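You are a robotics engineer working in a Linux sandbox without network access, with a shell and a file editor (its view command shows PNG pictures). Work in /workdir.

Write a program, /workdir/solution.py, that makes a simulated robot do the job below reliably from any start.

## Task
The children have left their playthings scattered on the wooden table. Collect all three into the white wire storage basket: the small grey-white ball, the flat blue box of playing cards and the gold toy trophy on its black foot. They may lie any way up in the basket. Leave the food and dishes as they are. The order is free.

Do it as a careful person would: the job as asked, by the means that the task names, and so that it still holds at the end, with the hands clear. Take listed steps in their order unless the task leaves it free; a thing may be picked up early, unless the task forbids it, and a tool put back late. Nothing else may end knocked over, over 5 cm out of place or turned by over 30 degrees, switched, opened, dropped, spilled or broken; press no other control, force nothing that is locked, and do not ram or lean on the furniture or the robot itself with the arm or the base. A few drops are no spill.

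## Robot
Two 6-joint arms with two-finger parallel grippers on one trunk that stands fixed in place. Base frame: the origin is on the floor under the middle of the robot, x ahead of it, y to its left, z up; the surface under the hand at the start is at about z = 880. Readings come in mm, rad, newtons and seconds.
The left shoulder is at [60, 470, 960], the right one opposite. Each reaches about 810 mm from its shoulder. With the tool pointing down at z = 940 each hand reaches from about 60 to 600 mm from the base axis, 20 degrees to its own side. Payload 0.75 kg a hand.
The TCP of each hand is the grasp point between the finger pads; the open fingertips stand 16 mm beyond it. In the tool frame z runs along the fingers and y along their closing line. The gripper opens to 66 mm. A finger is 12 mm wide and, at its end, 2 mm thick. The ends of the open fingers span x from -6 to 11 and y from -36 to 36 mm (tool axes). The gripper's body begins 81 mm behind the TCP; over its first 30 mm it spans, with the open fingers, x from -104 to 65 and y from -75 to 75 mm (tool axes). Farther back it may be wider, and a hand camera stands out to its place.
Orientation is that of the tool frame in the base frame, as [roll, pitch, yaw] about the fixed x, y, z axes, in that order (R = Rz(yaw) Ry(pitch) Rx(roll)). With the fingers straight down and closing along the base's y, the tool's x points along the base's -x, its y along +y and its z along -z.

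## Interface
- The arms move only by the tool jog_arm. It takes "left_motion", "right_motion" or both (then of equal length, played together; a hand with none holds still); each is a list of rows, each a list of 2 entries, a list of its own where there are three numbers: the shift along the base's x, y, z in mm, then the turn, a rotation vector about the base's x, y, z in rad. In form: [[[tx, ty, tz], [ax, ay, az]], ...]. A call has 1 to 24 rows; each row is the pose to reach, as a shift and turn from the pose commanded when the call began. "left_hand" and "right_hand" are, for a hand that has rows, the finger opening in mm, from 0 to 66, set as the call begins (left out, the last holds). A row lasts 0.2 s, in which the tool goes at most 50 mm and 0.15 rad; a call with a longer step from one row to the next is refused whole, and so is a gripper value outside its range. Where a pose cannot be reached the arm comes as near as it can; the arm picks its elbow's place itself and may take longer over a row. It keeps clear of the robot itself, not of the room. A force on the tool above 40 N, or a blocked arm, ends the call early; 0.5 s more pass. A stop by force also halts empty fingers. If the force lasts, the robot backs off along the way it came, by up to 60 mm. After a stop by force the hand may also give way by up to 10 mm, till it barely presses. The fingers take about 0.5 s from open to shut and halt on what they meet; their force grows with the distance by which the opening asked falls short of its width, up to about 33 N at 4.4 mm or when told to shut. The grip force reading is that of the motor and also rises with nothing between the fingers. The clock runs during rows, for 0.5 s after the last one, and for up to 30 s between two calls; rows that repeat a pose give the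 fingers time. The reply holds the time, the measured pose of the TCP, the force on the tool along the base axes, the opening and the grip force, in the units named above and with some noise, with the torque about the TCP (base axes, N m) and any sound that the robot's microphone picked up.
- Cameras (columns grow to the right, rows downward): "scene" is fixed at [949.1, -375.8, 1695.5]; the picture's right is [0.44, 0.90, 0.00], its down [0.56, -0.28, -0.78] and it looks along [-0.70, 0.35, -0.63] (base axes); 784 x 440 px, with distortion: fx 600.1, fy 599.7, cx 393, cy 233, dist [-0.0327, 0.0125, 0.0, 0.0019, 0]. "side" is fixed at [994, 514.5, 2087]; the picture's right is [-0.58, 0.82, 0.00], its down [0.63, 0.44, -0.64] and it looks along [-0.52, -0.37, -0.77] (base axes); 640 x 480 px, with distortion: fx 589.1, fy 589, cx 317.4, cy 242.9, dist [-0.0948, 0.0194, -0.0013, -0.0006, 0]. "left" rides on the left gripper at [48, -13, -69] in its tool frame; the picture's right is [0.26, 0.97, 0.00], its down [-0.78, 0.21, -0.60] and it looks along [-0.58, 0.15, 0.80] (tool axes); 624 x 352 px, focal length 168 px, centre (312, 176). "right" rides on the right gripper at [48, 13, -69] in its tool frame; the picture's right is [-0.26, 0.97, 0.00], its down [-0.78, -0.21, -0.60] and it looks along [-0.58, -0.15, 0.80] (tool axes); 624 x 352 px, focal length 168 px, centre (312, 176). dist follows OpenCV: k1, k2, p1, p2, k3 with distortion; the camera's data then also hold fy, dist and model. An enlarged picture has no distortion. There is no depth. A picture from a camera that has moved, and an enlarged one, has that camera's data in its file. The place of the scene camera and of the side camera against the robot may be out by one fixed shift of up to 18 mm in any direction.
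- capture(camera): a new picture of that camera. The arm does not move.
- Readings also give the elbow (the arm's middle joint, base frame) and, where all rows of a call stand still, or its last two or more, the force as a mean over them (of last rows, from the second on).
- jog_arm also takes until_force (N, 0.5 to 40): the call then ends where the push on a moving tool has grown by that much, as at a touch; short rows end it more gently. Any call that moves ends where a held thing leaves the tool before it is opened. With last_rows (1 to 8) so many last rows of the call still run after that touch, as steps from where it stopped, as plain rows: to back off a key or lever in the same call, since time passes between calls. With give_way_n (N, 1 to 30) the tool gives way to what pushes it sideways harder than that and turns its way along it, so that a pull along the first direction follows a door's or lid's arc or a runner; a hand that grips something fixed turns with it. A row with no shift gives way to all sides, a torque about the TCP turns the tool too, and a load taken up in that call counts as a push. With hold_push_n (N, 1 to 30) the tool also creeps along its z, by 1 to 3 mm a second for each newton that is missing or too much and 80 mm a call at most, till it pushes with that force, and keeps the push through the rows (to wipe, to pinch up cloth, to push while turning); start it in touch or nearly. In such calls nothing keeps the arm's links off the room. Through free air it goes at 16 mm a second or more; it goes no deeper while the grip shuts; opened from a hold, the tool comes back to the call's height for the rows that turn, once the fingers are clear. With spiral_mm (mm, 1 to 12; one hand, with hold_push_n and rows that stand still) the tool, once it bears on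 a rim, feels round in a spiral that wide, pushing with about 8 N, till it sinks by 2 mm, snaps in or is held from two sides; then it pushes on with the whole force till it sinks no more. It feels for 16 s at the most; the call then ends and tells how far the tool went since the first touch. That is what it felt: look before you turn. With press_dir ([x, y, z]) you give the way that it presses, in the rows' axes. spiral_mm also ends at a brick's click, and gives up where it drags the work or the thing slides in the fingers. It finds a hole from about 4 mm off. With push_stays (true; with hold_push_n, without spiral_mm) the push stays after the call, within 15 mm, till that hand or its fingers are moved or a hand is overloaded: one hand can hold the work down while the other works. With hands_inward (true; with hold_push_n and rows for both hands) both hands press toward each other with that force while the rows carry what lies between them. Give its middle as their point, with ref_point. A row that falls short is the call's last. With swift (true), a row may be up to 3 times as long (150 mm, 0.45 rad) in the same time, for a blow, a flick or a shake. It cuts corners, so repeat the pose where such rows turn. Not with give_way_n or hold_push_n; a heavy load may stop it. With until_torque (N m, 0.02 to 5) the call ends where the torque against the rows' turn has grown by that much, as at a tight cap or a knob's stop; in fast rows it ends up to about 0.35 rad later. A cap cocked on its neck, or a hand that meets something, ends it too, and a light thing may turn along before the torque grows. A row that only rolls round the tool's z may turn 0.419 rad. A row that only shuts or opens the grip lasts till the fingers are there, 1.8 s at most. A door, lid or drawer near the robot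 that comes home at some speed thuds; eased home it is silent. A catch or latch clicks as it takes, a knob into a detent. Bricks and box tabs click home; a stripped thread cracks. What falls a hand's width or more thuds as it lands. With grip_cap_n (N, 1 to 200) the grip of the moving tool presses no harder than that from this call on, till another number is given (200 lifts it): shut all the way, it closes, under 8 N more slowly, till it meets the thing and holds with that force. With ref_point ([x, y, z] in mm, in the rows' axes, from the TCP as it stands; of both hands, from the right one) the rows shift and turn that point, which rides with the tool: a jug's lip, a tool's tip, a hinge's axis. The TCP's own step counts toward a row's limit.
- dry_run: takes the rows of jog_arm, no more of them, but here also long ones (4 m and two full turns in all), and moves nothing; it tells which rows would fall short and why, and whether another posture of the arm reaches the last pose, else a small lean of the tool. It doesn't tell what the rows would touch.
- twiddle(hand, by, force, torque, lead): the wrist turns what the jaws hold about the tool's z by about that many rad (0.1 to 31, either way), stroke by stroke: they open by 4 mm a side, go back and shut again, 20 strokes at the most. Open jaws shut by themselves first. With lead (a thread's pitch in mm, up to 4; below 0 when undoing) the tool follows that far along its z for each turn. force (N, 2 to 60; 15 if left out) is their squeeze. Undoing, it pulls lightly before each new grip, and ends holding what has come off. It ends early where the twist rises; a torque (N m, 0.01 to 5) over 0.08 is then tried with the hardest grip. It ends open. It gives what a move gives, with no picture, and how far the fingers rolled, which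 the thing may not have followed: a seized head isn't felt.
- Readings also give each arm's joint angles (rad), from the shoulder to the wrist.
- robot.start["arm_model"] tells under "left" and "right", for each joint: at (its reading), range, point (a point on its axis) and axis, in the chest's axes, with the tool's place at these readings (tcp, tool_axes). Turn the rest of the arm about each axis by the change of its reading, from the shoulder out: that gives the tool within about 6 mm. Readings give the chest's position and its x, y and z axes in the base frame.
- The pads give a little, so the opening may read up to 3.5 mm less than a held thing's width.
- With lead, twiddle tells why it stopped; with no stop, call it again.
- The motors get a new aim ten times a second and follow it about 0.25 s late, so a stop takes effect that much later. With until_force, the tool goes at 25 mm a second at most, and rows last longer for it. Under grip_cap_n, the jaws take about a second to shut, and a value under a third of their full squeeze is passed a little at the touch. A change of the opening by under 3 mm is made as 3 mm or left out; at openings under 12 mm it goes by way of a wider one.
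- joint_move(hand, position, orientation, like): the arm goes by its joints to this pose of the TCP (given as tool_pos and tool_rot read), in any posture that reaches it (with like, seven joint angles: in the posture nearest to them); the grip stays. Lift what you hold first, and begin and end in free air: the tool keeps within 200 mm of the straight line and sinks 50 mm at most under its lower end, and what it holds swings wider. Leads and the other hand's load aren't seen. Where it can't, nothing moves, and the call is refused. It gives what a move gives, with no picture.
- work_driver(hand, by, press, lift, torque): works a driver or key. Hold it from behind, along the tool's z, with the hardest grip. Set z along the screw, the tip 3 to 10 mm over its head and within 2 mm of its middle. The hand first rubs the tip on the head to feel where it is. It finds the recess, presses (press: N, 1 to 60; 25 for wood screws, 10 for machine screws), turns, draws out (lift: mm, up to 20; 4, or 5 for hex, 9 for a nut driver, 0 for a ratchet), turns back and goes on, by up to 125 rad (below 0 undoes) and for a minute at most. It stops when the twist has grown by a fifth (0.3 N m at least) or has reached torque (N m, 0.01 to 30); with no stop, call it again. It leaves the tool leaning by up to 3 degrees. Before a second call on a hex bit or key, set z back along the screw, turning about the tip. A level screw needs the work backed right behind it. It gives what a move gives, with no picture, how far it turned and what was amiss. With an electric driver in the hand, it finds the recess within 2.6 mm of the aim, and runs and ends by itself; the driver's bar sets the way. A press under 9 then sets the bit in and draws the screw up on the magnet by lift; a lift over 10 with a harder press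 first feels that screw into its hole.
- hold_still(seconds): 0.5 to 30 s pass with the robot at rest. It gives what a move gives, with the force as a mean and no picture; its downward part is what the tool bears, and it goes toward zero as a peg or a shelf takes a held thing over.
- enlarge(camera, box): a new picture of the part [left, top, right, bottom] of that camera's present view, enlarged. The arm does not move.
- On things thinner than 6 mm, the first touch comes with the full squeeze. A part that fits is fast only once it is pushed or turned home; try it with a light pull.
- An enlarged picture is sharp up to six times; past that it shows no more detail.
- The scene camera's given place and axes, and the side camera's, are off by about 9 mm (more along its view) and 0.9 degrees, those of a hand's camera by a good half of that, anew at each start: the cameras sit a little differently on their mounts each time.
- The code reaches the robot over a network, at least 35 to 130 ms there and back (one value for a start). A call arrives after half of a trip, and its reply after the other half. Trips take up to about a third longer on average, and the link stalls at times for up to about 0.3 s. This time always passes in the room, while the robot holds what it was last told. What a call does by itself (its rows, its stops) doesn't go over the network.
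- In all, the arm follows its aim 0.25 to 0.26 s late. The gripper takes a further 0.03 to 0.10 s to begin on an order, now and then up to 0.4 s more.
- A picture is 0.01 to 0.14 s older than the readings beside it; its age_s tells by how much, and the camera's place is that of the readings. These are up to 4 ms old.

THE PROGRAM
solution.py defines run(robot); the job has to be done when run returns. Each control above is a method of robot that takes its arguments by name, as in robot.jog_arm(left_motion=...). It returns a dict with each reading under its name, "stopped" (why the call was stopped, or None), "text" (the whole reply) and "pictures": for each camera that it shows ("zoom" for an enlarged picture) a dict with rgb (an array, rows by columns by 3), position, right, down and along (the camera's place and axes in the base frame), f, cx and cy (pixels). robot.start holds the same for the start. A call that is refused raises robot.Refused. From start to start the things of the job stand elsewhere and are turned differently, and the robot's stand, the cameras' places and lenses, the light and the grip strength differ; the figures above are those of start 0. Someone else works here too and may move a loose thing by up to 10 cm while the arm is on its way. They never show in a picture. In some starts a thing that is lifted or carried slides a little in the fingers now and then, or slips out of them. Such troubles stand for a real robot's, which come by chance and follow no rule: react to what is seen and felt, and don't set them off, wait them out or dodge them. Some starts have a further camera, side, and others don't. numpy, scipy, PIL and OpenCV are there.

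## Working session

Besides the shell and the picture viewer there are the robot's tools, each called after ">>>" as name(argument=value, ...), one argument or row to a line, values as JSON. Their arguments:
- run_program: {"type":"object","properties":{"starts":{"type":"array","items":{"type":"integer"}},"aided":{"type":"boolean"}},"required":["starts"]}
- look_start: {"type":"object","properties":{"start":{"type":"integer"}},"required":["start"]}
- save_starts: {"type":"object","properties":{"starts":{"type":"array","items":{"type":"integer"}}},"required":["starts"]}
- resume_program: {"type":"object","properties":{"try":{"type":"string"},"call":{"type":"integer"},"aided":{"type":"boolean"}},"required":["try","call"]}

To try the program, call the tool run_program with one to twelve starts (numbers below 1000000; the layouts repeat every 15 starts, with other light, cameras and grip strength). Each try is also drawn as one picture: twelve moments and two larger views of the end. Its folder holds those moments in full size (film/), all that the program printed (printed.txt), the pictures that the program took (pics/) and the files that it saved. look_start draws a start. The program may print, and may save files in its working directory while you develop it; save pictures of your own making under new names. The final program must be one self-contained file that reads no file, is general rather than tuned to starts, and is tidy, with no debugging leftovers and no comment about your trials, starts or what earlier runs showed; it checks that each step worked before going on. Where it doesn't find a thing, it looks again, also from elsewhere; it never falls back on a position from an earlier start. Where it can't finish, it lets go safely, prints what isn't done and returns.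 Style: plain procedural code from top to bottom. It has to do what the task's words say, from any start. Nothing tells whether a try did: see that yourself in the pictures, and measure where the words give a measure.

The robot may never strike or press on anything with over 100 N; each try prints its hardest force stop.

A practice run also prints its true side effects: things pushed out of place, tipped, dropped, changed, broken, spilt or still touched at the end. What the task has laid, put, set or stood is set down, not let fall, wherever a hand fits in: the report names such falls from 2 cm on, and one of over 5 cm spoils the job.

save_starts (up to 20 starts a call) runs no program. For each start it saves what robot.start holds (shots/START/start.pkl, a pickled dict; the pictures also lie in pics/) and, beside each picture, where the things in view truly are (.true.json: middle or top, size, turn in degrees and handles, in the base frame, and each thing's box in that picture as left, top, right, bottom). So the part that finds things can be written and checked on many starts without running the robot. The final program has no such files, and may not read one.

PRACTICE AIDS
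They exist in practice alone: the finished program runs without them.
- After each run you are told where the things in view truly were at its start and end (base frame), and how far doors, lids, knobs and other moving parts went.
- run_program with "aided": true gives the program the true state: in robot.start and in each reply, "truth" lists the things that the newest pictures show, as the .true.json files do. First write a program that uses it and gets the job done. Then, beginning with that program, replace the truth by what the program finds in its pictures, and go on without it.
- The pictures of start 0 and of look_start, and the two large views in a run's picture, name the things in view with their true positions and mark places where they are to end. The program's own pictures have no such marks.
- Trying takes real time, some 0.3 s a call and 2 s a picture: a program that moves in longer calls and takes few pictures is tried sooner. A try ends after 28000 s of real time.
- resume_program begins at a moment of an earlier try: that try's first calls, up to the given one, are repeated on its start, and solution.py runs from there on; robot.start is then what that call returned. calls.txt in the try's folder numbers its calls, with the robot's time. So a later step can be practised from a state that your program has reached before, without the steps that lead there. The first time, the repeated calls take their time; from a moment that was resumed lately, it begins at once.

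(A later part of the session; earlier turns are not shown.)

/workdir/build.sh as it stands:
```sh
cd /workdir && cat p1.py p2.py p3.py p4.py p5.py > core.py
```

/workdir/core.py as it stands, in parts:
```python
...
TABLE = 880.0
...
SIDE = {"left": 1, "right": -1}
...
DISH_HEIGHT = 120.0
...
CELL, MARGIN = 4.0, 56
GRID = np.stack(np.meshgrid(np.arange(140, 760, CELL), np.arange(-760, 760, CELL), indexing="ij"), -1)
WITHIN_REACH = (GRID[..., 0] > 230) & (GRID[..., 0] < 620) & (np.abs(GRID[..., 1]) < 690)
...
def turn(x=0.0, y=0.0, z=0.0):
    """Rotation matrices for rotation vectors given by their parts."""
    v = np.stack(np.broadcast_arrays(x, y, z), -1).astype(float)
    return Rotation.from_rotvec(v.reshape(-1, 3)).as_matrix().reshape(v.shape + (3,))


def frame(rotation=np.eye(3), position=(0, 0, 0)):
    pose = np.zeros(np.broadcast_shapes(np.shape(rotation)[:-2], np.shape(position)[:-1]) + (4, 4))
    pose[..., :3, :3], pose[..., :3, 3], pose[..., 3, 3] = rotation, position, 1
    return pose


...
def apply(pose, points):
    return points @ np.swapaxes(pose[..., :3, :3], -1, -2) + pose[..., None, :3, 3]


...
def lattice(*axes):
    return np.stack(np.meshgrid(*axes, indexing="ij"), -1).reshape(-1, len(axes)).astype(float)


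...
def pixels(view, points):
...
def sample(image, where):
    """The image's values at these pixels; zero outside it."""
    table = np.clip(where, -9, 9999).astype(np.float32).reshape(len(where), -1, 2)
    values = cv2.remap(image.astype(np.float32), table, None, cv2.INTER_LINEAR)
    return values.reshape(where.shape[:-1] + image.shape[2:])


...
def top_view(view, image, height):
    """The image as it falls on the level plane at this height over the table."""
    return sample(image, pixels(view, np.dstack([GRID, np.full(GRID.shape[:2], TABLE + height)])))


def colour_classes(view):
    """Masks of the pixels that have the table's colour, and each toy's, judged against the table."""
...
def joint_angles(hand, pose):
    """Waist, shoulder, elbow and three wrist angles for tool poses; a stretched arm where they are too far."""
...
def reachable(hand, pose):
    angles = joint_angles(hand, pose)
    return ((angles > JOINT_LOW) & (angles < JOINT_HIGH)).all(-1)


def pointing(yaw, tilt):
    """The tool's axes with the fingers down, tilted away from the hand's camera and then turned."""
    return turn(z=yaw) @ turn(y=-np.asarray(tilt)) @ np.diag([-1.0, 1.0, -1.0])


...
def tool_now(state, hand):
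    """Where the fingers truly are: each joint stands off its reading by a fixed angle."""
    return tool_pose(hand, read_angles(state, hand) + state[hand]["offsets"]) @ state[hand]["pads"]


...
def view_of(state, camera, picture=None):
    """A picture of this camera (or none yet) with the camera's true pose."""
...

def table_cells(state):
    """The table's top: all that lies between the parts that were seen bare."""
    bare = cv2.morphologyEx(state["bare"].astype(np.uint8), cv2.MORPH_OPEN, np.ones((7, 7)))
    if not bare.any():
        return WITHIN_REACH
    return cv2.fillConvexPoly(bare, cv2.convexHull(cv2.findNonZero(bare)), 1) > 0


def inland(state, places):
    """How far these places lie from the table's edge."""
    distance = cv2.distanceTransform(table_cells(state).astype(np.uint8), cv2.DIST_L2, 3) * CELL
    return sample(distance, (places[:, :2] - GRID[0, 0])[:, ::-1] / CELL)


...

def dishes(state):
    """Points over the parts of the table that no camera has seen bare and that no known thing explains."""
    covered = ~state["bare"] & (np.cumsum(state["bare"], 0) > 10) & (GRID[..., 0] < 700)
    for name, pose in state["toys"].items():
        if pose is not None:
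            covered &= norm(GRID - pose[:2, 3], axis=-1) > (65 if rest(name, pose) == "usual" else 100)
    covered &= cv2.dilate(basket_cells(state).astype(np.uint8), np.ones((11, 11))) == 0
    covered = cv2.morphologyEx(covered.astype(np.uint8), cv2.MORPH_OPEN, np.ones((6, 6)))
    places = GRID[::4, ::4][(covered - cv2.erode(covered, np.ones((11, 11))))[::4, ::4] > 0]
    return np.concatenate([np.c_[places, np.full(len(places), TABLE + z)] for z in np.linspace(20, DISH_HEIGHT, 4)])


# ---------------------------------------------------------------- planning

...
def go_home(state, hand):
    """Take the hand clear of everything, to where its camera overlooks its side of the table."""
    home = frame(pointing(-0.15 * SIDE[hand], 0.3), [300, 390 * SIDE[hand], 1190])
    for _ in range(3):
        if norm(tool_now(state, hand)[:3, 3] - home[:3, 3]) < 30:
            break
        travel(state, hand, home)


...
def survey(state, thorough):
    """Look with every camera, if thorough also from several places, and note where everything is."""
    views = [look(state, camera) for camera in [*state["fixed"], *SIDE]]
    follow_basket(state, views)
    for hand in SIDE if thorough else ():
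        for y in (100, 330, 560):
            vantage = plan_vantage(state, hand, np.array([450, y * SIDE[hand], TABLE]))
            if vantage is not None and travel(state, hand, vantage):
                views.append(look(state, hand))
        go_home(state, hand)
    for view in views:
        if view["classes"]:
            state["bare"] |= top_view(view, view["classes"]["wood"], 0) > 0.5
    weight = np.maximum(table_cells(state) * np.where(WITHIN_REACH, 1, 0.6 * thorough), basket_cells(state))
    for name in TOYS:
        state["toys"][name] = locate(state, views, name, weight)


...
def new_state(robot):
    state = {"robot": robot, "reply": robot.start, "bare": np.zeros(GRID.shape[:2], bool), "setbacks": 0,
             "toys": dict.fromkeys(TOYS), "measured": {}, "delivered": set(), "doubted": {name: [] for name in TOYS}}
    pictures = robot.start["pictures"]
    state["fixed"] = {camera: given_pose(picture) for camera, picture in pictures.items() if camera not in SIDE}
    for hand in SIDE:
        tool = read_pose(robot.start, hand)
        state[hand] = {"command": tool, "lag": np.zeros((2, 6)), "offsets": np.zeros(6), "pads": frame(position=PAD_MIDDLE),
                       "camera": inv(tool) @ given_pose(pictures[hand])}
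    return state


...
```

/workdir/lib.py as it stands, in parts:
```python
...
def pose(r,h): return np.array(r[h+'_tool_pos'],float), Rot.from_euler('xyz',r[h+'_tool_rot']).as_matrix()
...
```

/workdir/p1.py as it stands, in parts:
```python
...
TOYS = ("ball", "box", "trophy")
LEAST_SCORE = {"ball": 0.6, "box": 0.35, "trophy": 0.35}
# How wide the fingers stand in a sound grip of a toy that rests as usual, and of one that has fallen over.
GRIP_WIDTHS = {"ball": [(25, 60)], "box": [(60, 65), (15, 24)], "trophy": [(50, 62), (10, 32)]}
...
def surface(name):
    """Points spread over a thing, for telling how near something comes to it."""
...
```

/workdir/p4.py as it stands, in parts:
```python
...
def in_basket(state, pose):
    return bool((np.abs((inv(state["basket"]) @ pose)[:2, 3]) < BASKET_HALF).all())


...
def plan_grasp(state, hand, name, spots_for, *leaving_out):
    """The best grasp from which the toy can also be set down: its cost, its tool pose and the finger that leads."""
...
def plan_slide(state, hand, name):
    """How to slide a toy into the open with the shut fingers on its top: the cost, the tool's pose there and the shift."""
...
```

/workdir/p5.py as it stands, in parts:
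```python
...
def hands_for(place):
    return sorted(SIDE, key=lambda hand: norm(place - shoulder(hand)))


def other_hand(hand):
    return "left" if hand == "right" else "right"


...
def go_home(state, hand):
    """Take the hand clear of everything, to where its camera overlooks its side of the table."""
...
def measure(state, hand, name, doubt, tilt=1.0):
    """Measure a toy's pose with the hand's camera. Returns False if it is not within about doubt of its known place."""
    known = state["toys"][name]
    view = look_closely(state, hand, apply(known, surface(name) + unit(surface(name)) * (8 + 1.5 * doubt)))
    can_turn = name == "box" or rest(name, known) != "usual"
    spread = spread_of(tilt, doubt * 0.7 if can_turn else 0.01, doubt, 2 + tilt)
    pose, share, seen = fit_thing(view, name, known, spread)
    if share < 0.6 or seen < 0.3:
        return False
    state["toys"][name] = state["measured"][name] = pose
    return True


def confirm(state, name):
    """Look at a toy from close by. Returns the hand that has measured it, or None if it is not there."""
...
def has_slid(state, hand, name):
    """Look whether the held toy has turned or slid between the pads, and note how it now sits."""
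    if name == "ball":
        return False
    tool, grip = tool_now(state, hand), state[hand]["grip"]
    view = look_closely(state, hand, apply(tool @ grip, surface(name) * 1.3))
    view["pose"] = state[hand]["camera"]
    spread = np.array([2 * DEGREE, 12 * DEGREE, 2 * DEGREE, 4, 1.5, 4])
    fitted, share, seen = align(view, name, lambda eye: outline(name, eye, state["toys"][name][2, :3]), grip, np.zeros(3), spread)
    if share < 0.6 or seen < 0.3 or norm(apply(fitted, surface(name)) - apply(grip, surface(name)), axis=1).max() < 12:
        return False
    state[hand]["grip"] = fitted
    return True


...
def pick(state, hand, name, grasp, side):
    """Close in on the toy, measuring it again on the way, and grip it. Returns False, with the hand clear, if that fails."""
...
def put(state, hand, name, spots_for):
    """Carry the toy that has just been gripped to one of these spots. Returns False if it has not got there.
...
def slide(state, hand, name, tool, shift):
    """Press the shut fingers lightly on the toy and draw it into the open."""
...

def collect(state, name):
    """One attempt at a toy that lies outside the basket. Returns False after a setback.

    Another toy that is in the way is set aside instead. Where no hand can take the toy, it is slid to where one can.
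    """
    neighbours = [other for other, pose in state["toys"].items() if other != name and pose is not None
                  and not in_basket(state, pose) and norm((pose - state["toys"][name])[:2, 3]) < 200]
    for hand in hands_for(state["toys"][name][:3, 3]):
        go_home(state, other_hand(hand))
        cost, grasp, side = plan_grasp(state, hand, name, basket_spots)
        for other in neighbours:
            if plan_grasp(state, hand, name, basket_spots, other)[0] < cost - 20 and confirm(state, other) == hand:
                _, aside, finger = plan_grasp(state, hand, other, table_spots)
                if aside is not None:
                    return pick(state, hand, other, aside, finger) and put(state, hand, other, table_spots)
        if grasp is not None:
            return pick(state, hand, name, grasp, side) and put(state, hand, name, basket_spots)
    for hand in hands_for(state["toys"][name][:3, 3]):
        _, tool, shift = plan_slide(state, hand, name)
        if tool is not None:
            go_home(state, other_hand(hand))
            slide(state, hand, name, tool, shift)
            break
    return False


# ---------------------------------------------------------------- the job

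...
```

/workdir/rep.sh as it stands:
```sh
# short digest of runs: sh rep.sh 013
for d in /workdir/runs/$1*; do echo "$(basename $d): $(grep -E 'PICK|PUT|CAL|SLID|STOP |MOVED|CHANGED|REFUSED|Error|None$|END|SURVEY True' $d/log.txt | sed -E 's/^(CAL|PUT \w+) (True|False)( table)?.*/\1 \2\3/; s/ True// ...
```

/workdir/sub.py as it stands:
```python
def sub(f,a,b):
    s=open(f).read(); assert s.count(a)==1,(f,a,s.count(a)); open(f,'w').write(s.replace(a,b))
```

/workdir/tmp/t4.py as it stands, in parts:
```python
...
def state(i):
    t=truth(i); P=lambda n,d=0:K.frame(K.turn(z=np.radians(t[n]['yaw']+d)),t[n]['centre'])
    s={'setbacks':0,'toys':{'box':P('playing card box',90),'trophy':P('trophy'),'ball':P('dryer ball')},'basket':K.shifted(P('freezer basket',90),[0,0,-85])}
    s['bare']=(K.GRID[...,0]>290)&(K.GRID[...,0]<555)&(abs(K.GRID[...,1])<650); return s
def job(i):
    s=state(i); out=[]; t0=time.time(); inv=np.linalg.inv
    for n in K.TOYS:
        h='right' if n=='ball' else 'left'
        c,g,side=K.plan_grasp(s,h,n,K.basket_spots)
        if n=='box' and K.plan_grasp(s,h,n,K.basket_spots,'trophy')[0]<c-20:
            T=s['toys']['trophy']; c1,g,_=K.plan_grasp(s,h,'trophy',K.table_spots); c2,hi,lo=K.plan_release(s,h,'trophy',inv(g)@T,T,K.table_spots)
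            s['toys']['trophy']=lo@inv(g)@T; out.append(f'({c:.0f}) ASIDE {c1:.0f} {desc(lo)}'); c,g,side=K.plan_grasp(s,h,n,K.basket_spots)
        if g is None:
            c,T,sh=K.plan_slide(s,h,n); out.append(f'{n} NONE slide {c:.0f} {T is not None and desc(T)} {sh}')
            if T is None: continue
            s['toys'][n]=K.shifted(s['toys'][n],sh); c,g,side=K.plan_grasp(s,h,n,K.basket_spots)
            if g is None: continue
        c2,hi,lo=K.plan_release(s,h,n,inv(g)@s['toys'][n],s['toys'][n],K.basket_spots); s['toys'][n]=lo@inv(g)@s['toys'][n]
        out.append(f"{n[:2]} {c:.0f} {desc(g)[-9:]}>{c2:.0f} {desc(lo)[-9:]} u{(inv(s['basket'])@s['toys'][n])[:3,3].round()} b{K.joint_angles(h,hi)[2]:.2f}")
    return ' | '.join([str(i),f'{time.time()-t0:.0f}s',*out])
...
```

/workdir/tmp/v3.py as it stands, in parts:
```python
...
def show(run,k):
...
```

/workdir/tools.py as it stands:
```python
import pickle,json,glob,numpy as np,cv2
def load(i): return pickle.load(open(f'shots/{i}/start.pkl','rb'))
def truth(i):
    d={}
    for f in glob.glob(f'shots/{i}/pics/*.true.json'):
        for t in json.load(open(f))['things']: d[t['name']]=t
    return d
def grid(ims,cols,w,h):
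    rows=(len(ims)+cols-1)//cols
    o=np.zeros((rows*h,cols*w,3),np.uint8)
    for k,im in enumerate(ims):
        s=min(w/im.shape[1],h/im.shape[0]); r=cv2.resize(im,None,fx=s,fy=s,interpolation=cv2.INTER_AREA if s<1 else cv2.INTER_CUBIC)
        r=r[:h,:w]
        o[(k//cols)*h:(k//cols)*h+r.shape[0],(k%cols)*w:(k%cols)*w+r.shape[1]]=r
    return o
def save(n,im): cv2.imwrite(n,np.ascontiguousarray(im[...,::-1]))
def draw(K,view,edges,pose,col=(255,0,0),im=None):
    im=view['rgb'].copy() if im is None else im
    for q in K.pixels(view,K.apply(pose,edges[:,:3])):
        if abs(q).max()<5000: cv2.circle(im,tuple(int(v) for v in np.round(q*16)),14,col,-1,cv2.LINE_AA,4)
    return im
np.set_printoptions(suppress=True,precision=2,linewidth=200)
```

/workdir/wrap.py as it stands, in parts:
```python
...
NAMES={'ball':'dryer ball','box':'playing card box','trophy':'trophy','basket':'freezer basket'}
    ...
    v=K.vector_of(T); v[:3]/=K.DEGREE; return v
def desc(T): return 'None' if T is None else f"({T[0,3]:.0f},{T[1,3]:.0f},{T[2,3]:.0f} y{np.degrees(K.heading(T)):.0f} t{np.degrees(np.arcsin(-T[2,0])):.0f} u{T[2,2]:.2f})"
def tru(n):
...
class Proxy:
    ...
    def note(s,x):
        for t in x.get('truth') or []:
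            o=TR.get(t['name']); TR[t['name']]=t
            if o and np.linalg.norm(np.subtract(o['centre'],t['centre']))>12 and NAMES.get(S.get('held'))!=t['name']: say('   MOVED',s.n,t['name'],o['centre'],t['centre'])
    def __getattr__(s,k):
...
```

View /workdir/tmp/v4.png

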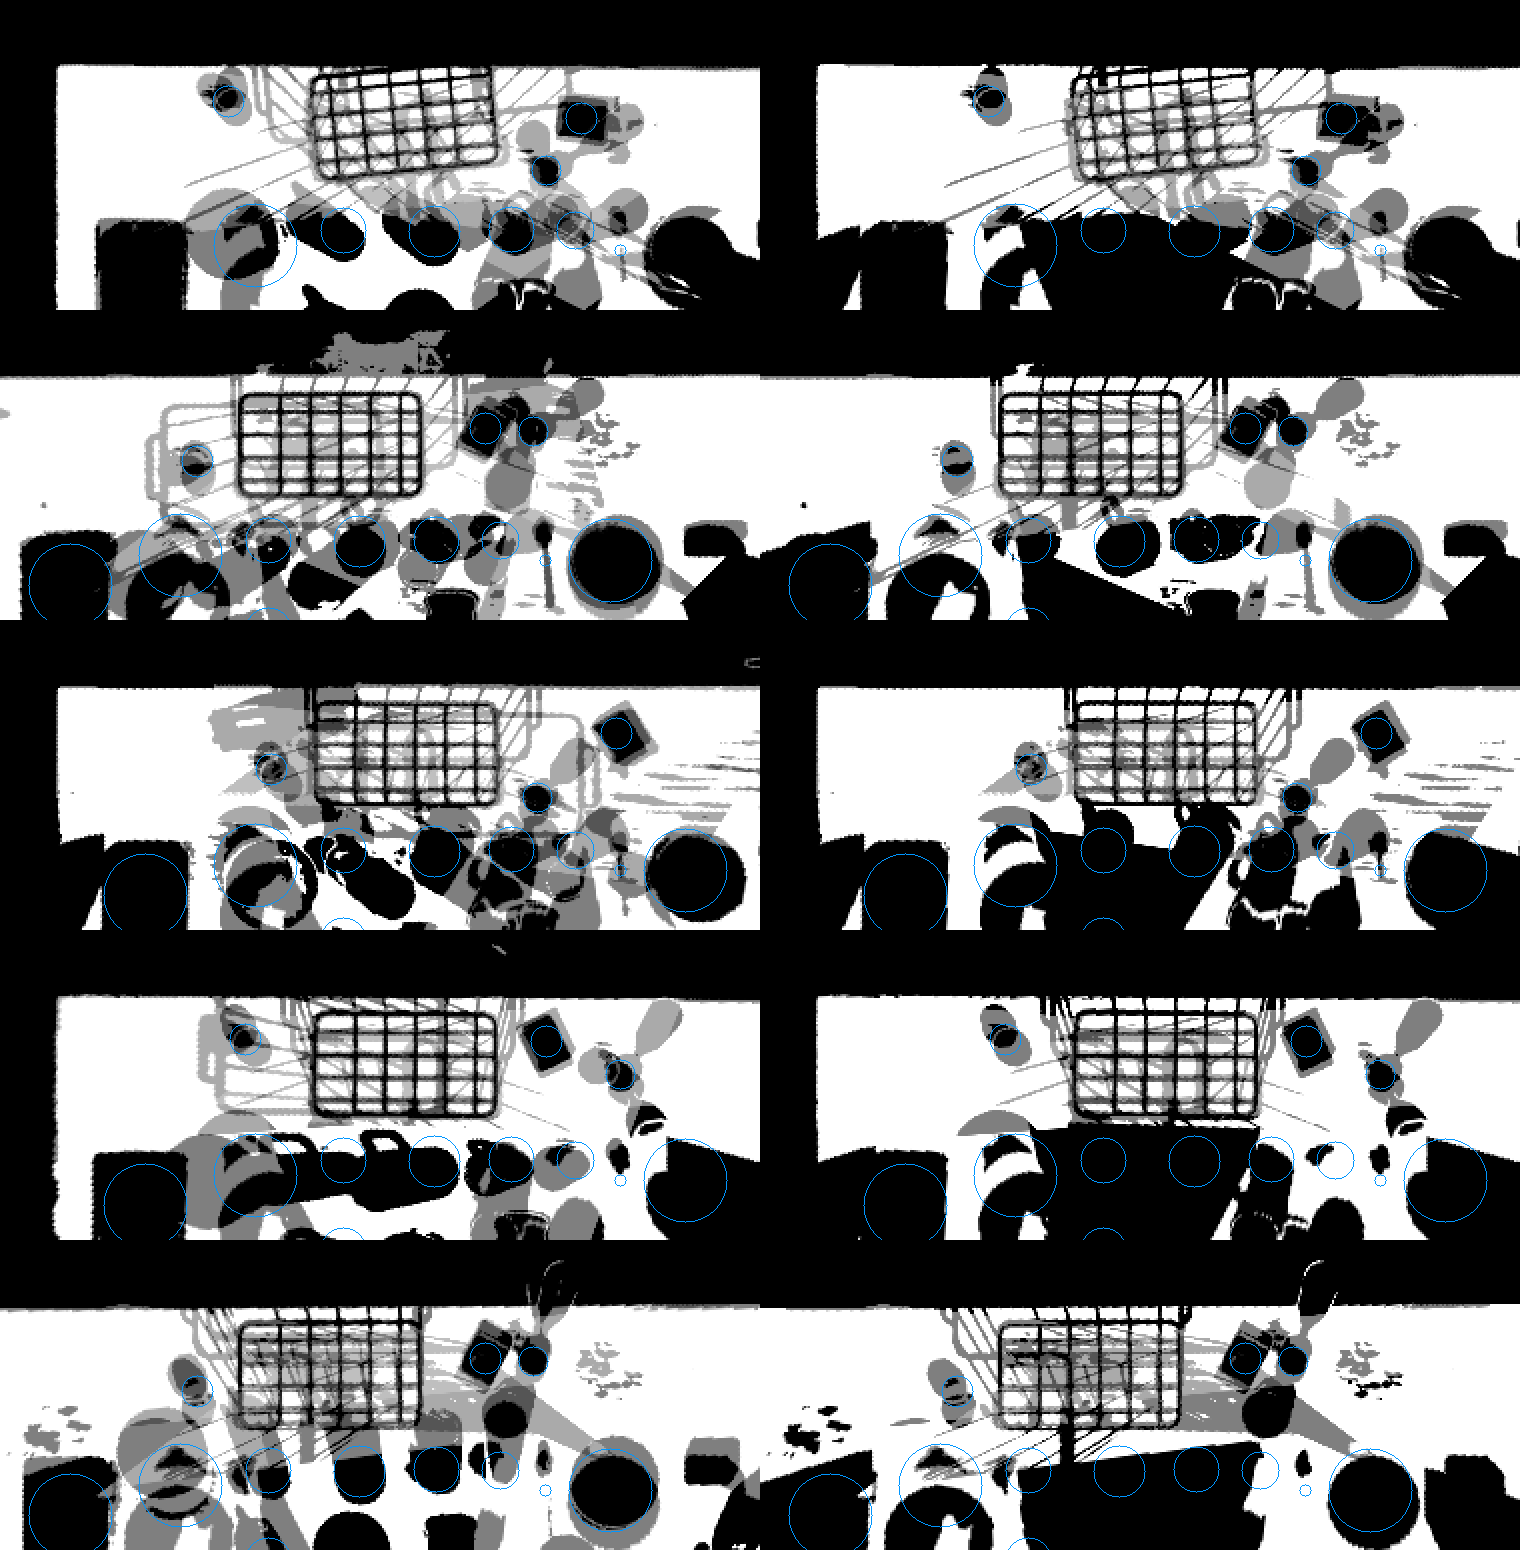

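```bash
cd /workdir && cat > tmp/v5.py <<'E'
import sys; sys.path.insert(0,'/workdir')
from tools import *
import core as K
for f in sorted(glob.glob('runs/01[3456]*/log.pkl')):
    SS=[x for x in pickle.load(open(f,'rb')) if x[0]=='search']; out=[]
    for drop in(0,1):
        votes=np.zeros(K.GRID.shape[:2]); looks=votes.copy()
        for S in SS[:1]:
          for v in (S[1][:1]+S[1][-2:] if drop else S[1]):
            c=K.colour_classes(v)
            if c: votes+=K.top_view(v,c['wood'],0); looks+=K.top_view(v,v['clear'],0)
        t=S[2]; s={'basket':K.frame(K.turn(z=np.radians(t['freezer basket']['yaw']+90)),t['freezer basket']['centre'])}
        bare=(votes>.5*looks); b=cv2.morphologyEx(bare.astype(np.uint8),cv2.MORPH_OPEN,np.ones((7,7)))
        table=cv2.fillConvexPoly(b,cv2.convexHull(cv2.findNonZero(b)),1)>0
        cov=table&(votes<.4*looks); cov=cv2.morphologyEx(cov.astype(np.uint8),cv2.MORPH_OPEN,np.ones((5,5)))
        w=cov.sum(1)*4; X=K.GRID[:,0,0]
        out.append((X[table[:,200:300].mean(1)>.5].min(),[int(X[(w>k).argmax()]) for k in(200,250,300,400)],int(w[X<530].max())))
    print(f[5:17],out,[t[n]['centre'][0] for n in('mixing bowl','coffee cup') if n in t])
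E
python3 tmp/v5.py | sed 's/np.float64//g'
cat > tmp/h1.py <<'E'
import sys; sys.path.insert(0,'/workdir')
from tools import *
import core as K
class R: start=load(0)
s=K.new_state(R); res=[]
for hand in('left',):
    v=K.view_of(s,hand); T=K.tool_now(s,hand); sg=K.SIDE[hand]
    P=K.lattice(np.arange(295,521,15),np.arange(170,561,20)*sg,[885,1000])
    for x,y,z,yaw,tilt in K.lattice([220,260,300,340],[310,350,390,430],[1170,1200,1230,1260],[-.6,-.45,-.3,-.15,0,.15],[.1,.2,.3,.4,.5]):
        H=K.frame(K.pointing(yaw,tilt),[x,y*sg,z])
        if K.reachable(hand,H) and K.joint_angles(hand,H)[2]>.8: res.append((round(float(K.sample(v['clear'],K.pixels(v,K.apply(T@np.linalg.inv(H),P))).mean()),3),x,y,z,yaw,tilt))
    H=K.frame(K.pointing(-.15,.3),[300,390,1190]); print(K.sample(v['clear'],K.pixels(v,K.apply(T@np.linalg.inv(H),P))).mean())
print(np.array(sorted(res)[::-1][:14]))
E
python3 tmp/h1.py
```

```text
013_start0/l [((276.0), [568, 568, 568, 572], 140), ((272.0), [572, 576, 580, 584], 144)] [630.0, 600.0]
013_start1/l [((268.0), [568, 568, 572, 576], 180), ((272.0), [564, 564, 568, 572], 144)] [630.0, 600.0]
013_start13/ [((272.0), [564, 568, 568, 576], 156), ((276.0), [532, 540, 564, 572], 192)] [630.0, 600.0]
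013_start2/l [((276.0), [572, 576, 576, 584], 140), ((276.0), [580, 584, 588, 664], 124)] [630.0, 600.0]
014_start11/ [((272.0), [564, 564, 572, 576], 128), ((272.0), [564, 572, 576, 576], 112)] [630.0, 600.0]
014_start14/ [((268.0), [560, 564, 568, 572], 76), ((268.0), [564, 568, 568, 572], 96)] [630.0, 600.0]
014_start2/l [((268.0), [568, 572, 576, 580], 144), ((272.0), [580, 580, 584, 652], 168)] [630.0, 600.0]
014_start9/l [((276.0), [360, 464, 500, 508], 584), ((272.0), [348, 356, 516, 572], 312)] [630.0, 600.0]
015_start11/ [((272.0), [564, 564, 568, 576], 132), ((276.0), [564, 568, 576, 580], 116)] [630.0, 600.0]
015_start14/ [((268.0), [560, 564, 568, 572], 96), ((268.0), [568, 568, 572, 576], 96)] [630.0, 600.0]
015_start2/l [((276.0), [572, 576, 576, 584], 144), ((276.0), [584, 584, 628, 660], 172)] [630.0, 600.0]
015_start5/l [((272.0), [336, 548, 552, 568], 244), ((272.0), [340, 340, 340, 568], 332)] [630.0, 600.0]
016_start106 [((272.0), [500, 572, 572, 572], 220), ((272.0), [364, 576, 600, 668], 216)] [630.0, 600.0]
016_start112 [((272.0), [576, 580, 580, 584], 112), ((272.0), [576, 580, 580, 584], 108)] [630.0, 600.0]
016_start113 [((276.0), [576, 580, 580, 588], 172), ((276.0), [528, 560, 564, 576], 208)] [630.0, 600.0]
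016_start13/ [((272.0), [568, 568, 572, 580], 156), ((276.0), [532, 540, 564, 572], 184)] [630.0, 600.0]
0.93768007
[[   1.    300.    310.   1260.     -0.3     0.3 ]
 [   1.    300.    310.   1260.     -0.3     0.2 ]
 [   1.    300.    310.   1260.     -0.45    0.2 ]
 [   1.    300.    310.   1230.     -0.3     0.3 ]
 [   1.    260.    350.   1260.     -0.3     0.4 ]
 [   1.    260.    350.   1260.     -0.45    0.3 ]
 [   1.    260.    310.   1260.     -0.3     0.4 ]
 [   1.    260.    310.   1260.     -0.3     0.3 ]
 [   1.    260.    310.   1260.     -0.45    0.3 ]
 [   1.    260.    310.   1230.     -0.3     0.4 ]
 [   1.    220.    350.   1260.     -0.3     0.5 ]
 [   1.    220.    350.   1260.     -0.3     0.4 ]
 [   1.    220.    350.   1260.     -0.45    0.4 ]
 [   1.    220.    350.   1230.     -0.3     0.5 ]]
```

```bash
cd /workdir && python3 - <<'E'
from sub import sub
s=open('p4.py').read()
a=s.index('def table_cells'); b=s.index('def inland')
s=s[:a]+'''def bareness(state):
    """For each cell, the share of the pictures of it that have shown bare wood."""
    return state["bare counts"] / np.maximum(state["view counts"], 1)


def patches(cells, size):
    """Those of the cells that form patches of at least this width."""
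    return cv2.morphologyEx(cells.astype(np.uint8), cv2.MORPH_OPEN, np.ones((size // int(CELL),) * 2))


def table_cells(state):
    """The table's top: all that lies between the parts that were seen bare."""
    bare = patches(bareness(state) > 0.6, 28)
    if not bare.any():
        return WITHIN_REACH
    return cv2.fillConvexPoly(bare, cv2.convexHull(cv2.findNonZero(bare)), 1) > 0


'''+s[b:]
a=s.index('def dishes'); b=s.index('# ---------------------------------------------------------------- planning')
s=s[:a]+'''def dishes(state):
    """Points in the space that the food and dishes take up.

    Pale crockery mirrors the table and is easily missed. So all that lies beyond the front of the laid part counts as taken.
    """
    covered = patches(table_cells(state) & (bareness(state) < 0.3), 20).sum(1)
    growth = np.convolve(covered, np.repeat([1, -1], 10), "same") * (GRID[:, 0, 0] > state["basket"][0, 3] + 60)
    front = GRID[growth.argmax(), 0, 0] - 20
    return lattice(front + np.array([0, 30, 70]), np.arange(-750, 751, 15), TABLE + np.linspace(20, DISH_HEIGHT, 4))


'''+s[b:]
open('p4.py','w').write(s)
sub('p5.py','''            state["bare"] |= top_view(view, view["classes"]["wood"], 0) > 0.5
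''','''            state["bare counts"] += top_view(view, view["classes"]["wood"], 0)
            state["view counts"] += top_view(view, view["clear"], 0)
''')
sub('p5.py','''"bare": np.zeros(GRID.shape[:2], bool), "setbacks": 0,
''','''"setbacks": 0,
             "bare counts": np.zeros(GRID.shape[:2]), "view counts": np.zeros(GRID.shape[:2]),
''')
sub('p5.py','frame(pointing(-0.15 * SIDE[hand], 0.3), [300, 390 * SIDE[hand], 1190])','frame(pointing(-0.3 * SIDE[hand], 0.33), [280, 335 * SIDE[hand], 1235])')
sub('tmp/t4.py',"s['bare']=(K.GRID[...,0]>290)&(K.GRID[...,0]<555)&(abs(K.GRID[...,1])<650); return s","X=K.GRID[...,0]; s['bare counts']=1.*((X>272)&((X<568)|(X>740))&(abs(K.GRID[...,1])<650)); s['view counts']=X*0+1; return s")
sub('wrap.py','>12 and NAMES','>(12 if t["name"] in NAMES.values() else 2) and NAMES')
sub('wrap.py','np.arcsin(-T[2,0])','np.arcsin(np.clip(-T[2,0],-1,1))')
E
sh build.sh; cat > tmp/v5.py <<'E'
import sys; sys.path.insert(0,'/workdir')
from tools import *
import core as K
for f in sorted(glob.glob('runs/01[3456]*/log.pkl')):
    SS=[x for x in pickle.load(open(f,'rb')) if x[0]=='search']; out=[]
    for drop in(0,1):
        t=SS[0][2]; s={'basket':K.frame(K.turn(z=np.radians(t['freezer basket']['yaw']+90)),t['freezer basket']['centre']),'bare counts':0,'view counts':0}
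        for S in SS[:1]+SS[2:3]:
          for v in (S[1][:1]+S[1][-2:] if drop else S[1]):
            c=K.colour_classes(v)
            if c: s['bare counts']+=K.top_view(v,c['wood'],0); s['view counts']+=K.top_view(v,v['clear'],0)
          T=K.table_cells(s); out.append((int(K.GRID[T][:,0].min()),int(K.GRID[T][:,1].min()),int(K.GRID[T][:,1].max()),int(K.dishes(s)[0,0])))
    print(f[5:17],out)
E
python3 tmp/v5.py
```

```text
013_start0/l [(272, -648, 756, 560), (272, -648, 756, 560), (268, -644, 756, 564), (268, -644, 756, 564)]
013_start1/l [(268, -760, 756, 556), (268, -760, 756, 560), (272, -760, 756, 552), (272, -760, 756, 552)]
013_start13/ [(272, -644, 756, 560), (276, -644, 756, 560), (276, -644, 756, 552), (276, -644, 756, 560)]
013_start2/l [(272, -652, 756, 560), (272, -652, 756, 560), (272, -648, 756, 540), (272, -648, 756, 552)]
014_start11/ [(272, -700, 756, 560), (272, -700, 756, 556)]
014_start14/ [(264, -648, 756, 556), (264, -648, 756, 556)]
014_start2/l [(268, -648, 756, 556), (272, -644, 756, 536)]
014_start9/l [(268, -660, 756, 552), (264, -652, 756, 556)]
015_start11/ [(272, -700, 756, 560), (272, -700, 756, 556)]
015_start14/ [(268, -648, 756, 556), (264, -648, 756, 556)]
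015_start2/l [(272, -648, 756, 560), (272, -648, 756, 556)]
015_start5/l [(272, -748, 756, 548), (272, -748, 756, 548)]
016_start106 [(272, -760, 756, 552), (272, -760, 756, 552), (268, -760, 756, 556), (272, -760, 756, 552)]
016_start112 [(268, -744, 756, 564), (272, -744, 756, 564), (272, -744, 756, 564), (272, -744, 756, 568)]
016_start113 [(276, -700, 756, 568), (276, -700, 756, 568), (276, -700, 756, 560), (276, -700, 756, 560)]
016_start13/ [(272, -644, 756, 560), (272, -644, 756, 560), (276, -644, 756, 552), (276, -644, 756, 556)]
```

```bash
cd /workdir && python3 - <<'E'
from sub import sub
sub('p4.py','''    front = GRID[growth.argmax(), 0, 0] - 20
''','''    front = GRID[growth.argmax() if growth.max() > 100 else -1, 0, 0] - 28
''')
s=open('p5.py').read()
a=s.index('def collect'); b=s.index('# ---------------------------------------------------------------- the job')
s=s[:a]+'''def collect(state, name):
    """One attempt at a toy that lies outside the basket. Returns False after a setback.

    Where the toy is hard to get at, a neighbour is set aside instead, or the toy is slid into the open.
    """
    place, too_tight = state["toys"][name][:3, 3], 25 + 10 * state["setbacks"]
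    neighbours = [other for other, pose in state["toys"].items() if other != name and pose is not None
                  and not in_basket(state, pose) and norm(pose[:3, 3] - place) < 200]
    for hand in hands_for(place):
        go_home(state, other_hand(hand))
        cost, grasp, side = plan_grasp(state, hand, name, basket_spots)
        for other in neighbours if cost > too_tight else ():
            if plan_grasp(state, hand, name, basket_spots, other)[0] < min(too_tight, cost - 10) and confirm(state, other) == hand:
                _, aside, finger = plan_grasp(state, hand, other, table_spots)
                if aside is not None:
                    return pick(state, hand, other, aside, finger) and put(state, hand, other, table_spots)
        if grasp is None or (name == "box" and cost > too_tight):
            _, tool, shift = plan_slide(state, hand, name)
            if tool is not None:
                slide(state, hand, name, tool, shift)
                return False
        if grasp is not None:
            return pick(state, hand, name, grasp, side) and put(state, hand, name, basket_spots)
    return False


'''+s[b:]
open('p5.py','w').write(s)
sub('tmp/t4.py',"if n=='box' and K.plan_grasp(s,h,n,K.basket_spots,'trophy')[0]<c-20:","if n=='box' and c>25 and K.plan_grasp(s,h,n,K.basket_spots,'trophy')[0]<min(25,c-10):")
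sub('tmp/t4.py',"        if g is None:\n            c,T,sh=K.plan_slide(s,h,n); out.append(f'{n} NONE","        if g is None or n=='box' and c>25:\n            c0=c; c,T,sh=K.plan_slide(s,h,n); out.append(f'{n} ({c0:.0f})")
E
sh build.sh;  OMP_NUM_THREADS=1 python3 tmp/t4.py | cut -c1-330
cat > tmp/v6.py <<'E'
import sys; sys.path.insert(0,'/workdir')
from tools import *
for n in('ball','box','trophy'):
    q=[(x[6][1],np.linalg.norm(x[6][0][:3,3]-x[7][{'ball':'dryer ball','box':'playing card box'}.get(n,n)]['centre'])) for f in glob.glob('runs/01[36]*/log.pkl') for x in pickle.load(open(f,'rb')) if x[0]=='fit' and x[1]==n and x[6][0][2,3]>500]
    q=np.array(q); print(n,'good',np.sort(q[q[:,1]<13,0])[:10],len(q),'bad',np.sort(q[q[:,1]>=13,0])[::-1][:10])
E
python3 tmp/v6.py
```

```text
0 | 5s | ba 4  y30 t-0)>8  y66 t-0) u[-90.   2.  39.] b0.66 | bo 3 y-96 t20)>1 y-84 t20) u[10.  2. 16.] b0.79 | tr 9 y-15 t20)>15 y-84 t20) u[100.   2.  82.] b0.75
1 | 5s | ba 3 -90 t-10)>1 8 y90 t5) u[90.  2. 38.] b0.84 | (inf) ASIDE 1 (380,536,1012 y75 t10) | bo 7 y-29 t30)>11 y-90 t30) u[-20.   2.  16.] b0.68 | tr 13 -75 t-20)>22 105 t-20) u[-110.    2.   82.] b0.59
2 | 6s | ba 5  y30 t10)>9  y75 t10) u[70.  2. 39.] b0.83 | bo 7 -154 t20)>4 y-90 t20) u[-20.   2.  16.] b0.85 | tr 5  y-0 t10)>9 y-60 t10) u[-110.    3.   82.] b0.74
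3 | 3s | ba 1  y-0 t-0)>1  y87 t-0) u[90.  3. 39.] b0.75 | bo 4 y-67 t20)>6 y-78 t20) u[-20.   2.  16.] b0.75 | tr 5 y-15 t10)>10 y-48 t10) u[-110.    3.   82.] b0.78
4 | 3s | ba 1  y15 t-0)>3  y84 t-0) u[-90.   2.  39.] b0.82 | bo 2 y-18 t20)>3 y-81 t20) u[10.  2. 16.] b0.86 | tr 6 y-15 t10)>6 y-66 t10) u[100.   2.  82.] b0.83
5 | 4s | ba 3  y15 t20)>3 8 y75 t5) u[80.  2. 38.] b0.89 | bo 5 y-51 t30)>5 y-90 t30) u[-20.   2.  16.] b0.72 | tr 6 y-30 t10)>11 y-60 t10) u[-110.    3.   82.] b0.75
6 | 6s | ba 3  y15 t-0)>5  y60 t-0) u[90.  3. 39.] b0.78 | bo 10 y-90 t30)>11 y-90 t30) u[-20.   2.  16.] b0.65 | tr 16 120 t-20)>21 105 t-20) u[-110.    2.   82.] b0.75
7 | 5s | ba 1  y15 t-0)>3  y75 t-0) u[90.  2. 39.] b0.75 | bo 15 -152 t-0)>23 y-90 t22) u[-10.   2.  33.] b0.80 | tr 10 y-30 t20)>18 y-45 t20) u[-100.    2.   82.] b0.90
8 | 7s | ba 6  y15 t30)>6 9 y69 t0) u[-90.   2.  39.] b0.79 | box (inf) slide 17 (477,337,915 y15 t20) [-120.    0.    0.] | bo 3 y-87 t20)>2 y-81 t20) u[10.  3. 16.] b0.89 | tr 11  y-0 t20)>15 y-81 t20) u[100.   3.  81.] b0.82
9 | 6s | ba 7  y-0 t20)>11 8 y69 t5) u[80.  2. 38.] b0.81 | bo 2  y34 t10)>2 y-66 t10) u[-20.   2.  16.] b0.80 | tr 8 150 t-20)>5 y99 t-20) u[-120.    3.   82.] b0.82
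10 | 3s | ba 0  y-0 t-0)>1  y74 t-0) u[-90.   2.  39.] b0.78 | bo 4 y-77 t20)>5 y-91 t20) u[10.  2. 16.] b0.75 | tr 14 165 t-30)>17 y89 t-30) u[110.   2.  82.] b0.95
11 | 4s | ba 3  y30 t-0)>5  y75 t-0) u[90.  2. 39.] b0.77 | bo 3 y-16 t30)>3 y-90 t30) u[-10.   3.  17.] b0.91 | tr 7 y-15 t10)>6 y-60 t10) u[-100.    2.   82.] b0.81
12 | 6s | ba 5  y45 t10)>9  y75 t10) u[70.  2. 39.] b0.80 | bo 7 y-73 t30)>7 y-90 t30) u[-20.   3.  16.] b0.66 | tr 6 y-30 t10)>11 y-60 t10) u[-110.    2.   82.] b0.72
13 | 7s | ba 8  y30 t30)>11  y75 t15) u[60.  3. 38.] b0.75 | bo 5  y31 t20)>8 y-90 t20) u[-30.   2.  16.] b0.71 | tr 19 120 t-30)>16 y90 t-30) u[-120.    3.   82.] b0.87
14 | 5s | ba 3  y15 t10)>6  y65 t10) u[70.  2. 39.] b0.75 | bo 5  y14 t-0)>8 y-85 t-0) u[-30.   2.  16.] b0.70 | tr 10  y-0 t30)>15  y35 t30) u[-120.    2.   82.] b0.67
ball good [0.62 0.68 0.7  0.72 0.73 0.73 0.77 0.77 0.77 0.82] 38 bad [0.1 0. ]
box good [0.4  0.67 0.92 0.96 1.   1.   1.   1.   1.   1.  ] 52 bad [0.61 0.55 0.55 0.5  0.49 0.39 0.23 0.21 0.17 0.  ]
trophy good [0.8  0.82 0.83 0.84 0.85 0.87 0.87 0.88 0.88 0.89] 55 bad [0.6  0.6  0.54 0.52 0.51 0.51 0.5  0.49 0.48 0.48]
```

```bash
cd /workdir && python3 - <<'E'
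from sub import sub
sub('p1.py','''LEAST_SCORE = {"ball": 0.6, "box": 0.35, "trophy": 0.35}
''','''# The least score by colour at which a toy counts as found, and the least share of its outline that a close look must show.
LEAST_SCORE = {"ball": 0.6, "box": 0.35, "trophy": 0.35}
LEAST_SHARE = {"ball": 0.5, "box": 0.68, "trophy": 0.68}
''')
sub('p5.py','''    if share < 0.6 or seen < 0.3:
''','''    if share < LEAST_SHARE[name] or seen < 0.3:
''')
sub('p5.py','''    if share < 0.6 or seen < 0.3 or norm(apply(fitted, surface(name)) - apply(grip, surface(name)), axis=1).max() < 12:
''','''    if share < LEAST_SHARE[name] or seen < 0.3 or norm(apply(fitted - grip, surface(name)), axis=1).max() < 12:
''')
E
sh build.sh
```

```text
(no output)
```

>>> run_program(
  starts=[128,110,111,117],
  aided=true,
)

```text
start 128: the program ran to its end; ended at 255 s after 174 calls; force stops 0; side effects: none; picture: runs/017_start128/film.png
truly, at the start (base frame, mm): dryer ball middle [494.0, -290.0, 911.0], turned -107.0 degrees; freezer basket middle [377.0, 16.0, 965.0], turned 9.0 degrees; playing card box middle [482.0, 338.0, 890.0], turned -177.0 degrees; trophy middle [510.0, 434.0, 955.0], turned 3.0 degrees; coffee cup middle [600.0, 340.0, 928.0], turned 90.0 degrees; kitchen scale tare button middle [604.0, -575.0, 899.0], slid to -0.0 (shut 0.0, open 2.0); table spoon middle [640.0, 430.0, 882.0], turned 95.0 degrees; used plate middle [640.0, 560.0, 891.0], turned 90.0 degrees; mixing bowl middle [630.0, -300.0, 918.0], turned 90.0 degrees
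truly, at the end (base frame, mm): dryer ball middle [387.0, -38.0, 918.0], turned -46.0 degrees; freezer basket middle [377.0, 16.0, 965.0], turned 9.0 degrees; playing card box middle [368.0, 58.0, 896.0], turned -170.0 degrees; trophy middle [363.0, 94.0, 981.0], turned -45.0 degrees; coffee cup middle [600.0, 340.0, 928.0], turned 90.0 degrees
truly, parts that move: kitchen scale tare button slides from 0 (shut) to 2 (open) mm: -0 at the start, -0 to -0 on the way, -0 at the end
All three toys are in the basket.

start 110: the program ran to its end; ended at 191 s after 144 calls; force stops 0; side effects: none; picture: runs/017_start110/film.png
truly, at the start (base frame, mm): dryer ball middle [451.0, -387.0, 911.0], turned 73.0 degrees; freezer basket middle [405.0, -50.0, 965.0], turned -180.0 degrees; playing card box middle [336.0, 374.0, 890.0], turned -141.0 degrees; trophy middle [366.0, 266.0, 955.0], turned 175.0 degrees; coffee cup middle [600.0, 290.0, 928.0], turned 90.0 degrees; kitchen scale tare button middle [604.0, -625.0, 899.0], slid to -0.0 (shut 0.0, open 2.0); mixing bowl middle [630.0, -350.0, 918.0], turned 90.0 degrees; table spoon middle [640.0, 380.0, 882.0], turned 95.0 degrees; used plate middle [640.0, 510.0, 891.0], turned 90.0 degrees
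truly, at the end (base frame, mm): dryer ball middle [409.0, -139.0, 917.0], turned 150.0 degrees; freezer basket middle [405.0, -50.0, 965.0], turned 180.0 degrees; playing card box middle [412.0, -39.0, 896.0], turned -179.0 degrees; trophy middle [406.0, 65.0, 961.0], turned 147.0 degrees; coffee cup middle [600.0, 290.0, 928.0], turned 90.0 degrees
truly, parts that move: kitchen scale tare button slides from 0 (shut) to 2 (open) mm: -0 at the start, -0 to -0 on the way, -0 at the end
All three toys are in the basket.

start 111: the program ran to its end; ended at 59 s after 33 calls; force stops 0; side effects: none; picture: runs/017_start111/film.png
truly, at the start (base frame, mm): dryer ball middle [350.0, -370.0, 911.0], turned -108.0 degrees; freezer basket middle [455.0, -50.0, 965.0], turned -180.0 degrees; playing card box middle [353.0, 322.0, 890.0], turned -180.0 degrees; trophy middle [428.0, 216.0, 955.0], turned 97.0 degrees
truly, at the end (base frame, mm): dryer ball middle [350.0, -370.0, 911.0], turned -108.0 degrees; freezer basket middle [455.0, -50.0, 965.0], turned -180.0 degrees; playing card box middle [353.0, 322.0, 890.0], turned -180.0 degrees; trophy middle [428.0, 216.0, 955.0], turned 97.0 degrees
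Not done: the basket could not be located, so no toy has been moved.

start 117: the program ran to its end; ended at 186 s after 134 calls; force stops 0; side effects: none; picture: runs/017_start117/film.png
truly, at the start (base frame, mm): dryer ball middle [436.0, -297.0, 911.0], turned -100.0 degrees; freezer basket middle [455.0, 0.0, 965.0], turned -180.0 degrees; playing card box middle [388.0, 433.0, 890.0], turned 17.0 degrees; trophy middle [380.0, 317.0, 955.0], turned -172.0 degrees; coffee cup middle [650.0, 340.0, 928.0], turned 90.0 degrees
truly, at the end (base frame, mm): dryer ball middle [457.0, -69.0, 917.0], turned -55.0 degrees; freezer basket middle [455.0, 0.0, 965.0], turned 180.0 degrees; playing card box middle [462.0, 22.0, 896.0], turned 1.0 degrees; trophy middle [458.0, 113.0, 961.0], turned 159.0 degrees
truly, parts that move: kitchen scale tare button slides from 0 (shut) to 2 (open) mm: -0 at the start, -0 to -0 on the way, -0 at the end
All three toys are in the basket.
```

```bash
cd /workdir && sh rep.sh 017; grep -v -E "search|fit basket|fit fingers" runs/017_start128/log.txt | cut -c1-175 | grep -A22 "CONFIRM box" | head -44
```

```text
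017_start110: CAL;MOVED 31 dryer ball [451, -387, 911] [482, -341, 911];PICK ball False;PICK ball;PUT ball;PICK box;PUT box;PICK trophy;PUT trophy;END maxF 32; All three toys are in the basket.
017_start111: CAL False;CAL False;CAL False;END maxF 25; Not done: the basket could not be located, so no toy has been moved.
017_start117: CAL;PICK ball;PUT ball;PICK box;PUT box;PICK trophy;PUT trophy;END maxF 31; All three toys are in the basket.
017_start128: CAL;MOVED 30 dryer ball [494, -278, 911] [493, -262, 911];MOVED 31 dryer ball [493, -262, 911] [491, -202, 911];PICK ball False;PICK ball False;PICK ball;PUT ball;MOVED 91 playing card box [482, 338, 890] [406, 339, 890];MOVED 92 playing card box [406, 339, 890] [367, 338, 890];SLIDE box [true [366, 338, 890] y-177 t0];PICK box;PUT box;PICK trophy;PUT trophy;END maxF 32; All three toys are in the basket.
CONFIRM box left
 plan_grasp left box () cost 85 (489,333,897 y-87 t-10 u-0.98) 1 0.5s
 plan_grasp left box ('trophy',) cost 42 (488,340,897 y-87 t20 u-0.94) -1 3.7s
 plan_slide left box () cost 17 (483,334,913 y15 t20 u-0.94) [-120.    0.    0.] 0.1s
  #87 l mv (470,331,950 y15 t20 u-0.94) e[-1.3 -1.1  0.6] F[ 2. -2.  6.] w65.9  
  #88 fit box q1.00 seen0.95 d[ 0.  -0.2  0.  -1.   0.3  1.1] (487,336,889 y93 t-0 u1.00) [true [482, 338, 890] y-177.0 t0]
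  #89 l fingers 0 -> 0.0 grip 23.0
  #90 l mv (482,334,926 y15 t20 u-0.94) e[-1.1 -0.4 -2. ] F[-4.  2.  3.] w0.0  
   MOVED 91 playing card box [482.0, 338.0, 890.0] [406.0, 339.0, 890.0]
   MOVED 92 playing card box [406.0, 339.0, 890.0] [367.0, 338.0, 890.0]
  #92 l mv (362,334,908 y15 t20 u-0.94) e[ 3.2 -0.1  9.3] F[13. -6.  3.] w0.0  
  #93 l mv (351,331,954 y15 t21 u-0.93) e[-0.9  2.3  1.7] F[  2.   1. -12.] w0.0  
  #94 l fingers 66 -> 65.9 grip 0.0
  #95 l mv (325,326,1024 y15 t22 u-0.93) e[ 0.9  0.  -1.4] F[  2.   0. -10.] w65.9  
SLIDE box [true [366, 338, 890] y-177.0 t0]
SURVEY False
  #102 fit box q1.00 seen1.00 d[ 0.   0.2 -2.9 -0.2 -4.2 -2.6] (372,336,887 y93 t-0 u1.00) [true [366, 338, 890] y-177.0 t0]
CONFIRM box left
 plan_grasp left box () cost 8 (372,338,897 y-87 t10 u-0.98) 1 1.9s
  #104 fit box q1.00 seen1.00 d[-0.1 -0.   0.  -0.9 -0.2  0.2] (371,336,888 y93 t0 u1.00) [true [366, 338, 890] y-177.0 t0]
  #105 l mv (378,338,933 y-87 t10 u-0.97) e[-0.5  1.2  0.4] F[ 0. -1.  4.] w65.9  
  #106 fit box q1.00 seen1.00 d[-0.  -0.  -0.  -0.1  0.4  0.3] (371,336,888 y93 t0 u1.00) [true [366, 338, 890] y-177.0 t0]
  #108 l mv (363,338,898 y-87 t10 u-0.98) e[-0.2  1.5  0.1] F[3. 1. 6.] w65.9  
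  #109 l fingers 0 -> 62.8 grip 32.7
PICK box True
  #110 l mv (363,339,923 y-87 t10 u-0.98) e[-1.7 -1.   0.5] F[  1.   1. -11.] w62.8  [true [356, 337, 916] y-177.0 t1]
  #111 l mv (363,339,1088 y-87 t10 u-0.98) e[ 0.2 -1.  -0.2] F[ -0.  -1. -10.] w62.8  [true [358, 337, 1080] y-177.0 t0]
  #112 l mv (367,96,1090 y-81 t10 u-0.98) e[-0.  -0.3 -1.3] F[-15.  19. -15.] w62.8  [true [363, 95, 1081] y-171.0 t0]
  #113 fit box q1.00 seen0.74 d[-0.1 -0.8 -0.3 -0.5  0.4  0.5] (-2,0,10 y180 t9 u-0.99) [true [363, 95, 1081] y-171.0 t0]
  #118 l mv (372,65,945 y-81 t10 u-0.98) e[ 1.1 -1.   0.6] F[ 2. -3.  7.] w62.8  [true [369, 63, 938] y-171.0 t0]
  #119 fit box q1.00 seen0.74 d[ 0.2 -0.9 -0.3 -0.5  0.3  0.4] (-2,0,10 y180 t9 u-0.99) [true [369, 63, 938] y-171.0 t0]
  #124 l mv (373,62,932 y-81 t10 u-0.98) e[ 0.9  0.4 -0.9] F[ 4. -4.  6.] w62.8  [true [370, 61, 924] y-171.0 t0]
  #125 l mv (373,59,919 y-81 t10 u-0.98) e[ 1.2  1.6 -0.8] F[ 3. -5.  5.] w62.8  [true [370, 60, 911] y-170.0 t0]
  #126 l mv (373,57,906 y-81 t10 u-0.98) e[ 0.3  2.2 -1.2] F[ 2. -3.  5.] w62.8  [true [369, 58, 898] y-171.0 t0]
  #127 l fingers 66 -> 65.9 grip 0.1
  #128 l mv (373,59,926 y-81 t10 u-0.98) e[-0.6 -0.4  3. ] F[-0.  1. -9.] w65.9  [true [368, 58, 896] y-170.0 t0]
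  #129 l mv (370,75,993 y-81 t10 u-0.98) e[-1.4 -3.2  0.7] F[ -1.   0. -10.] w65.9  [true [368, 58, 896] y-170.0 t0]
  #130 fit box q1.00 seen1.00 d[-0.3 -0.1  0.7 -0.4 -0.9 -1.2] (373,55,893 y100 t0 u1.00) [true [368, 58, 896] y-170.0 t0]
  #131 l mv (367,96,1090 y-81 t10 u-0.98) e[ 1.3  0.1 -3.5] F[-14.  16. -13.] w65.9  [true [368, 58, 896] y-170.0 t0]
PUT box True baske (373,55,893 y100 t0 u1.00) [true [368, 58, 896] y-170.0 t0]
```

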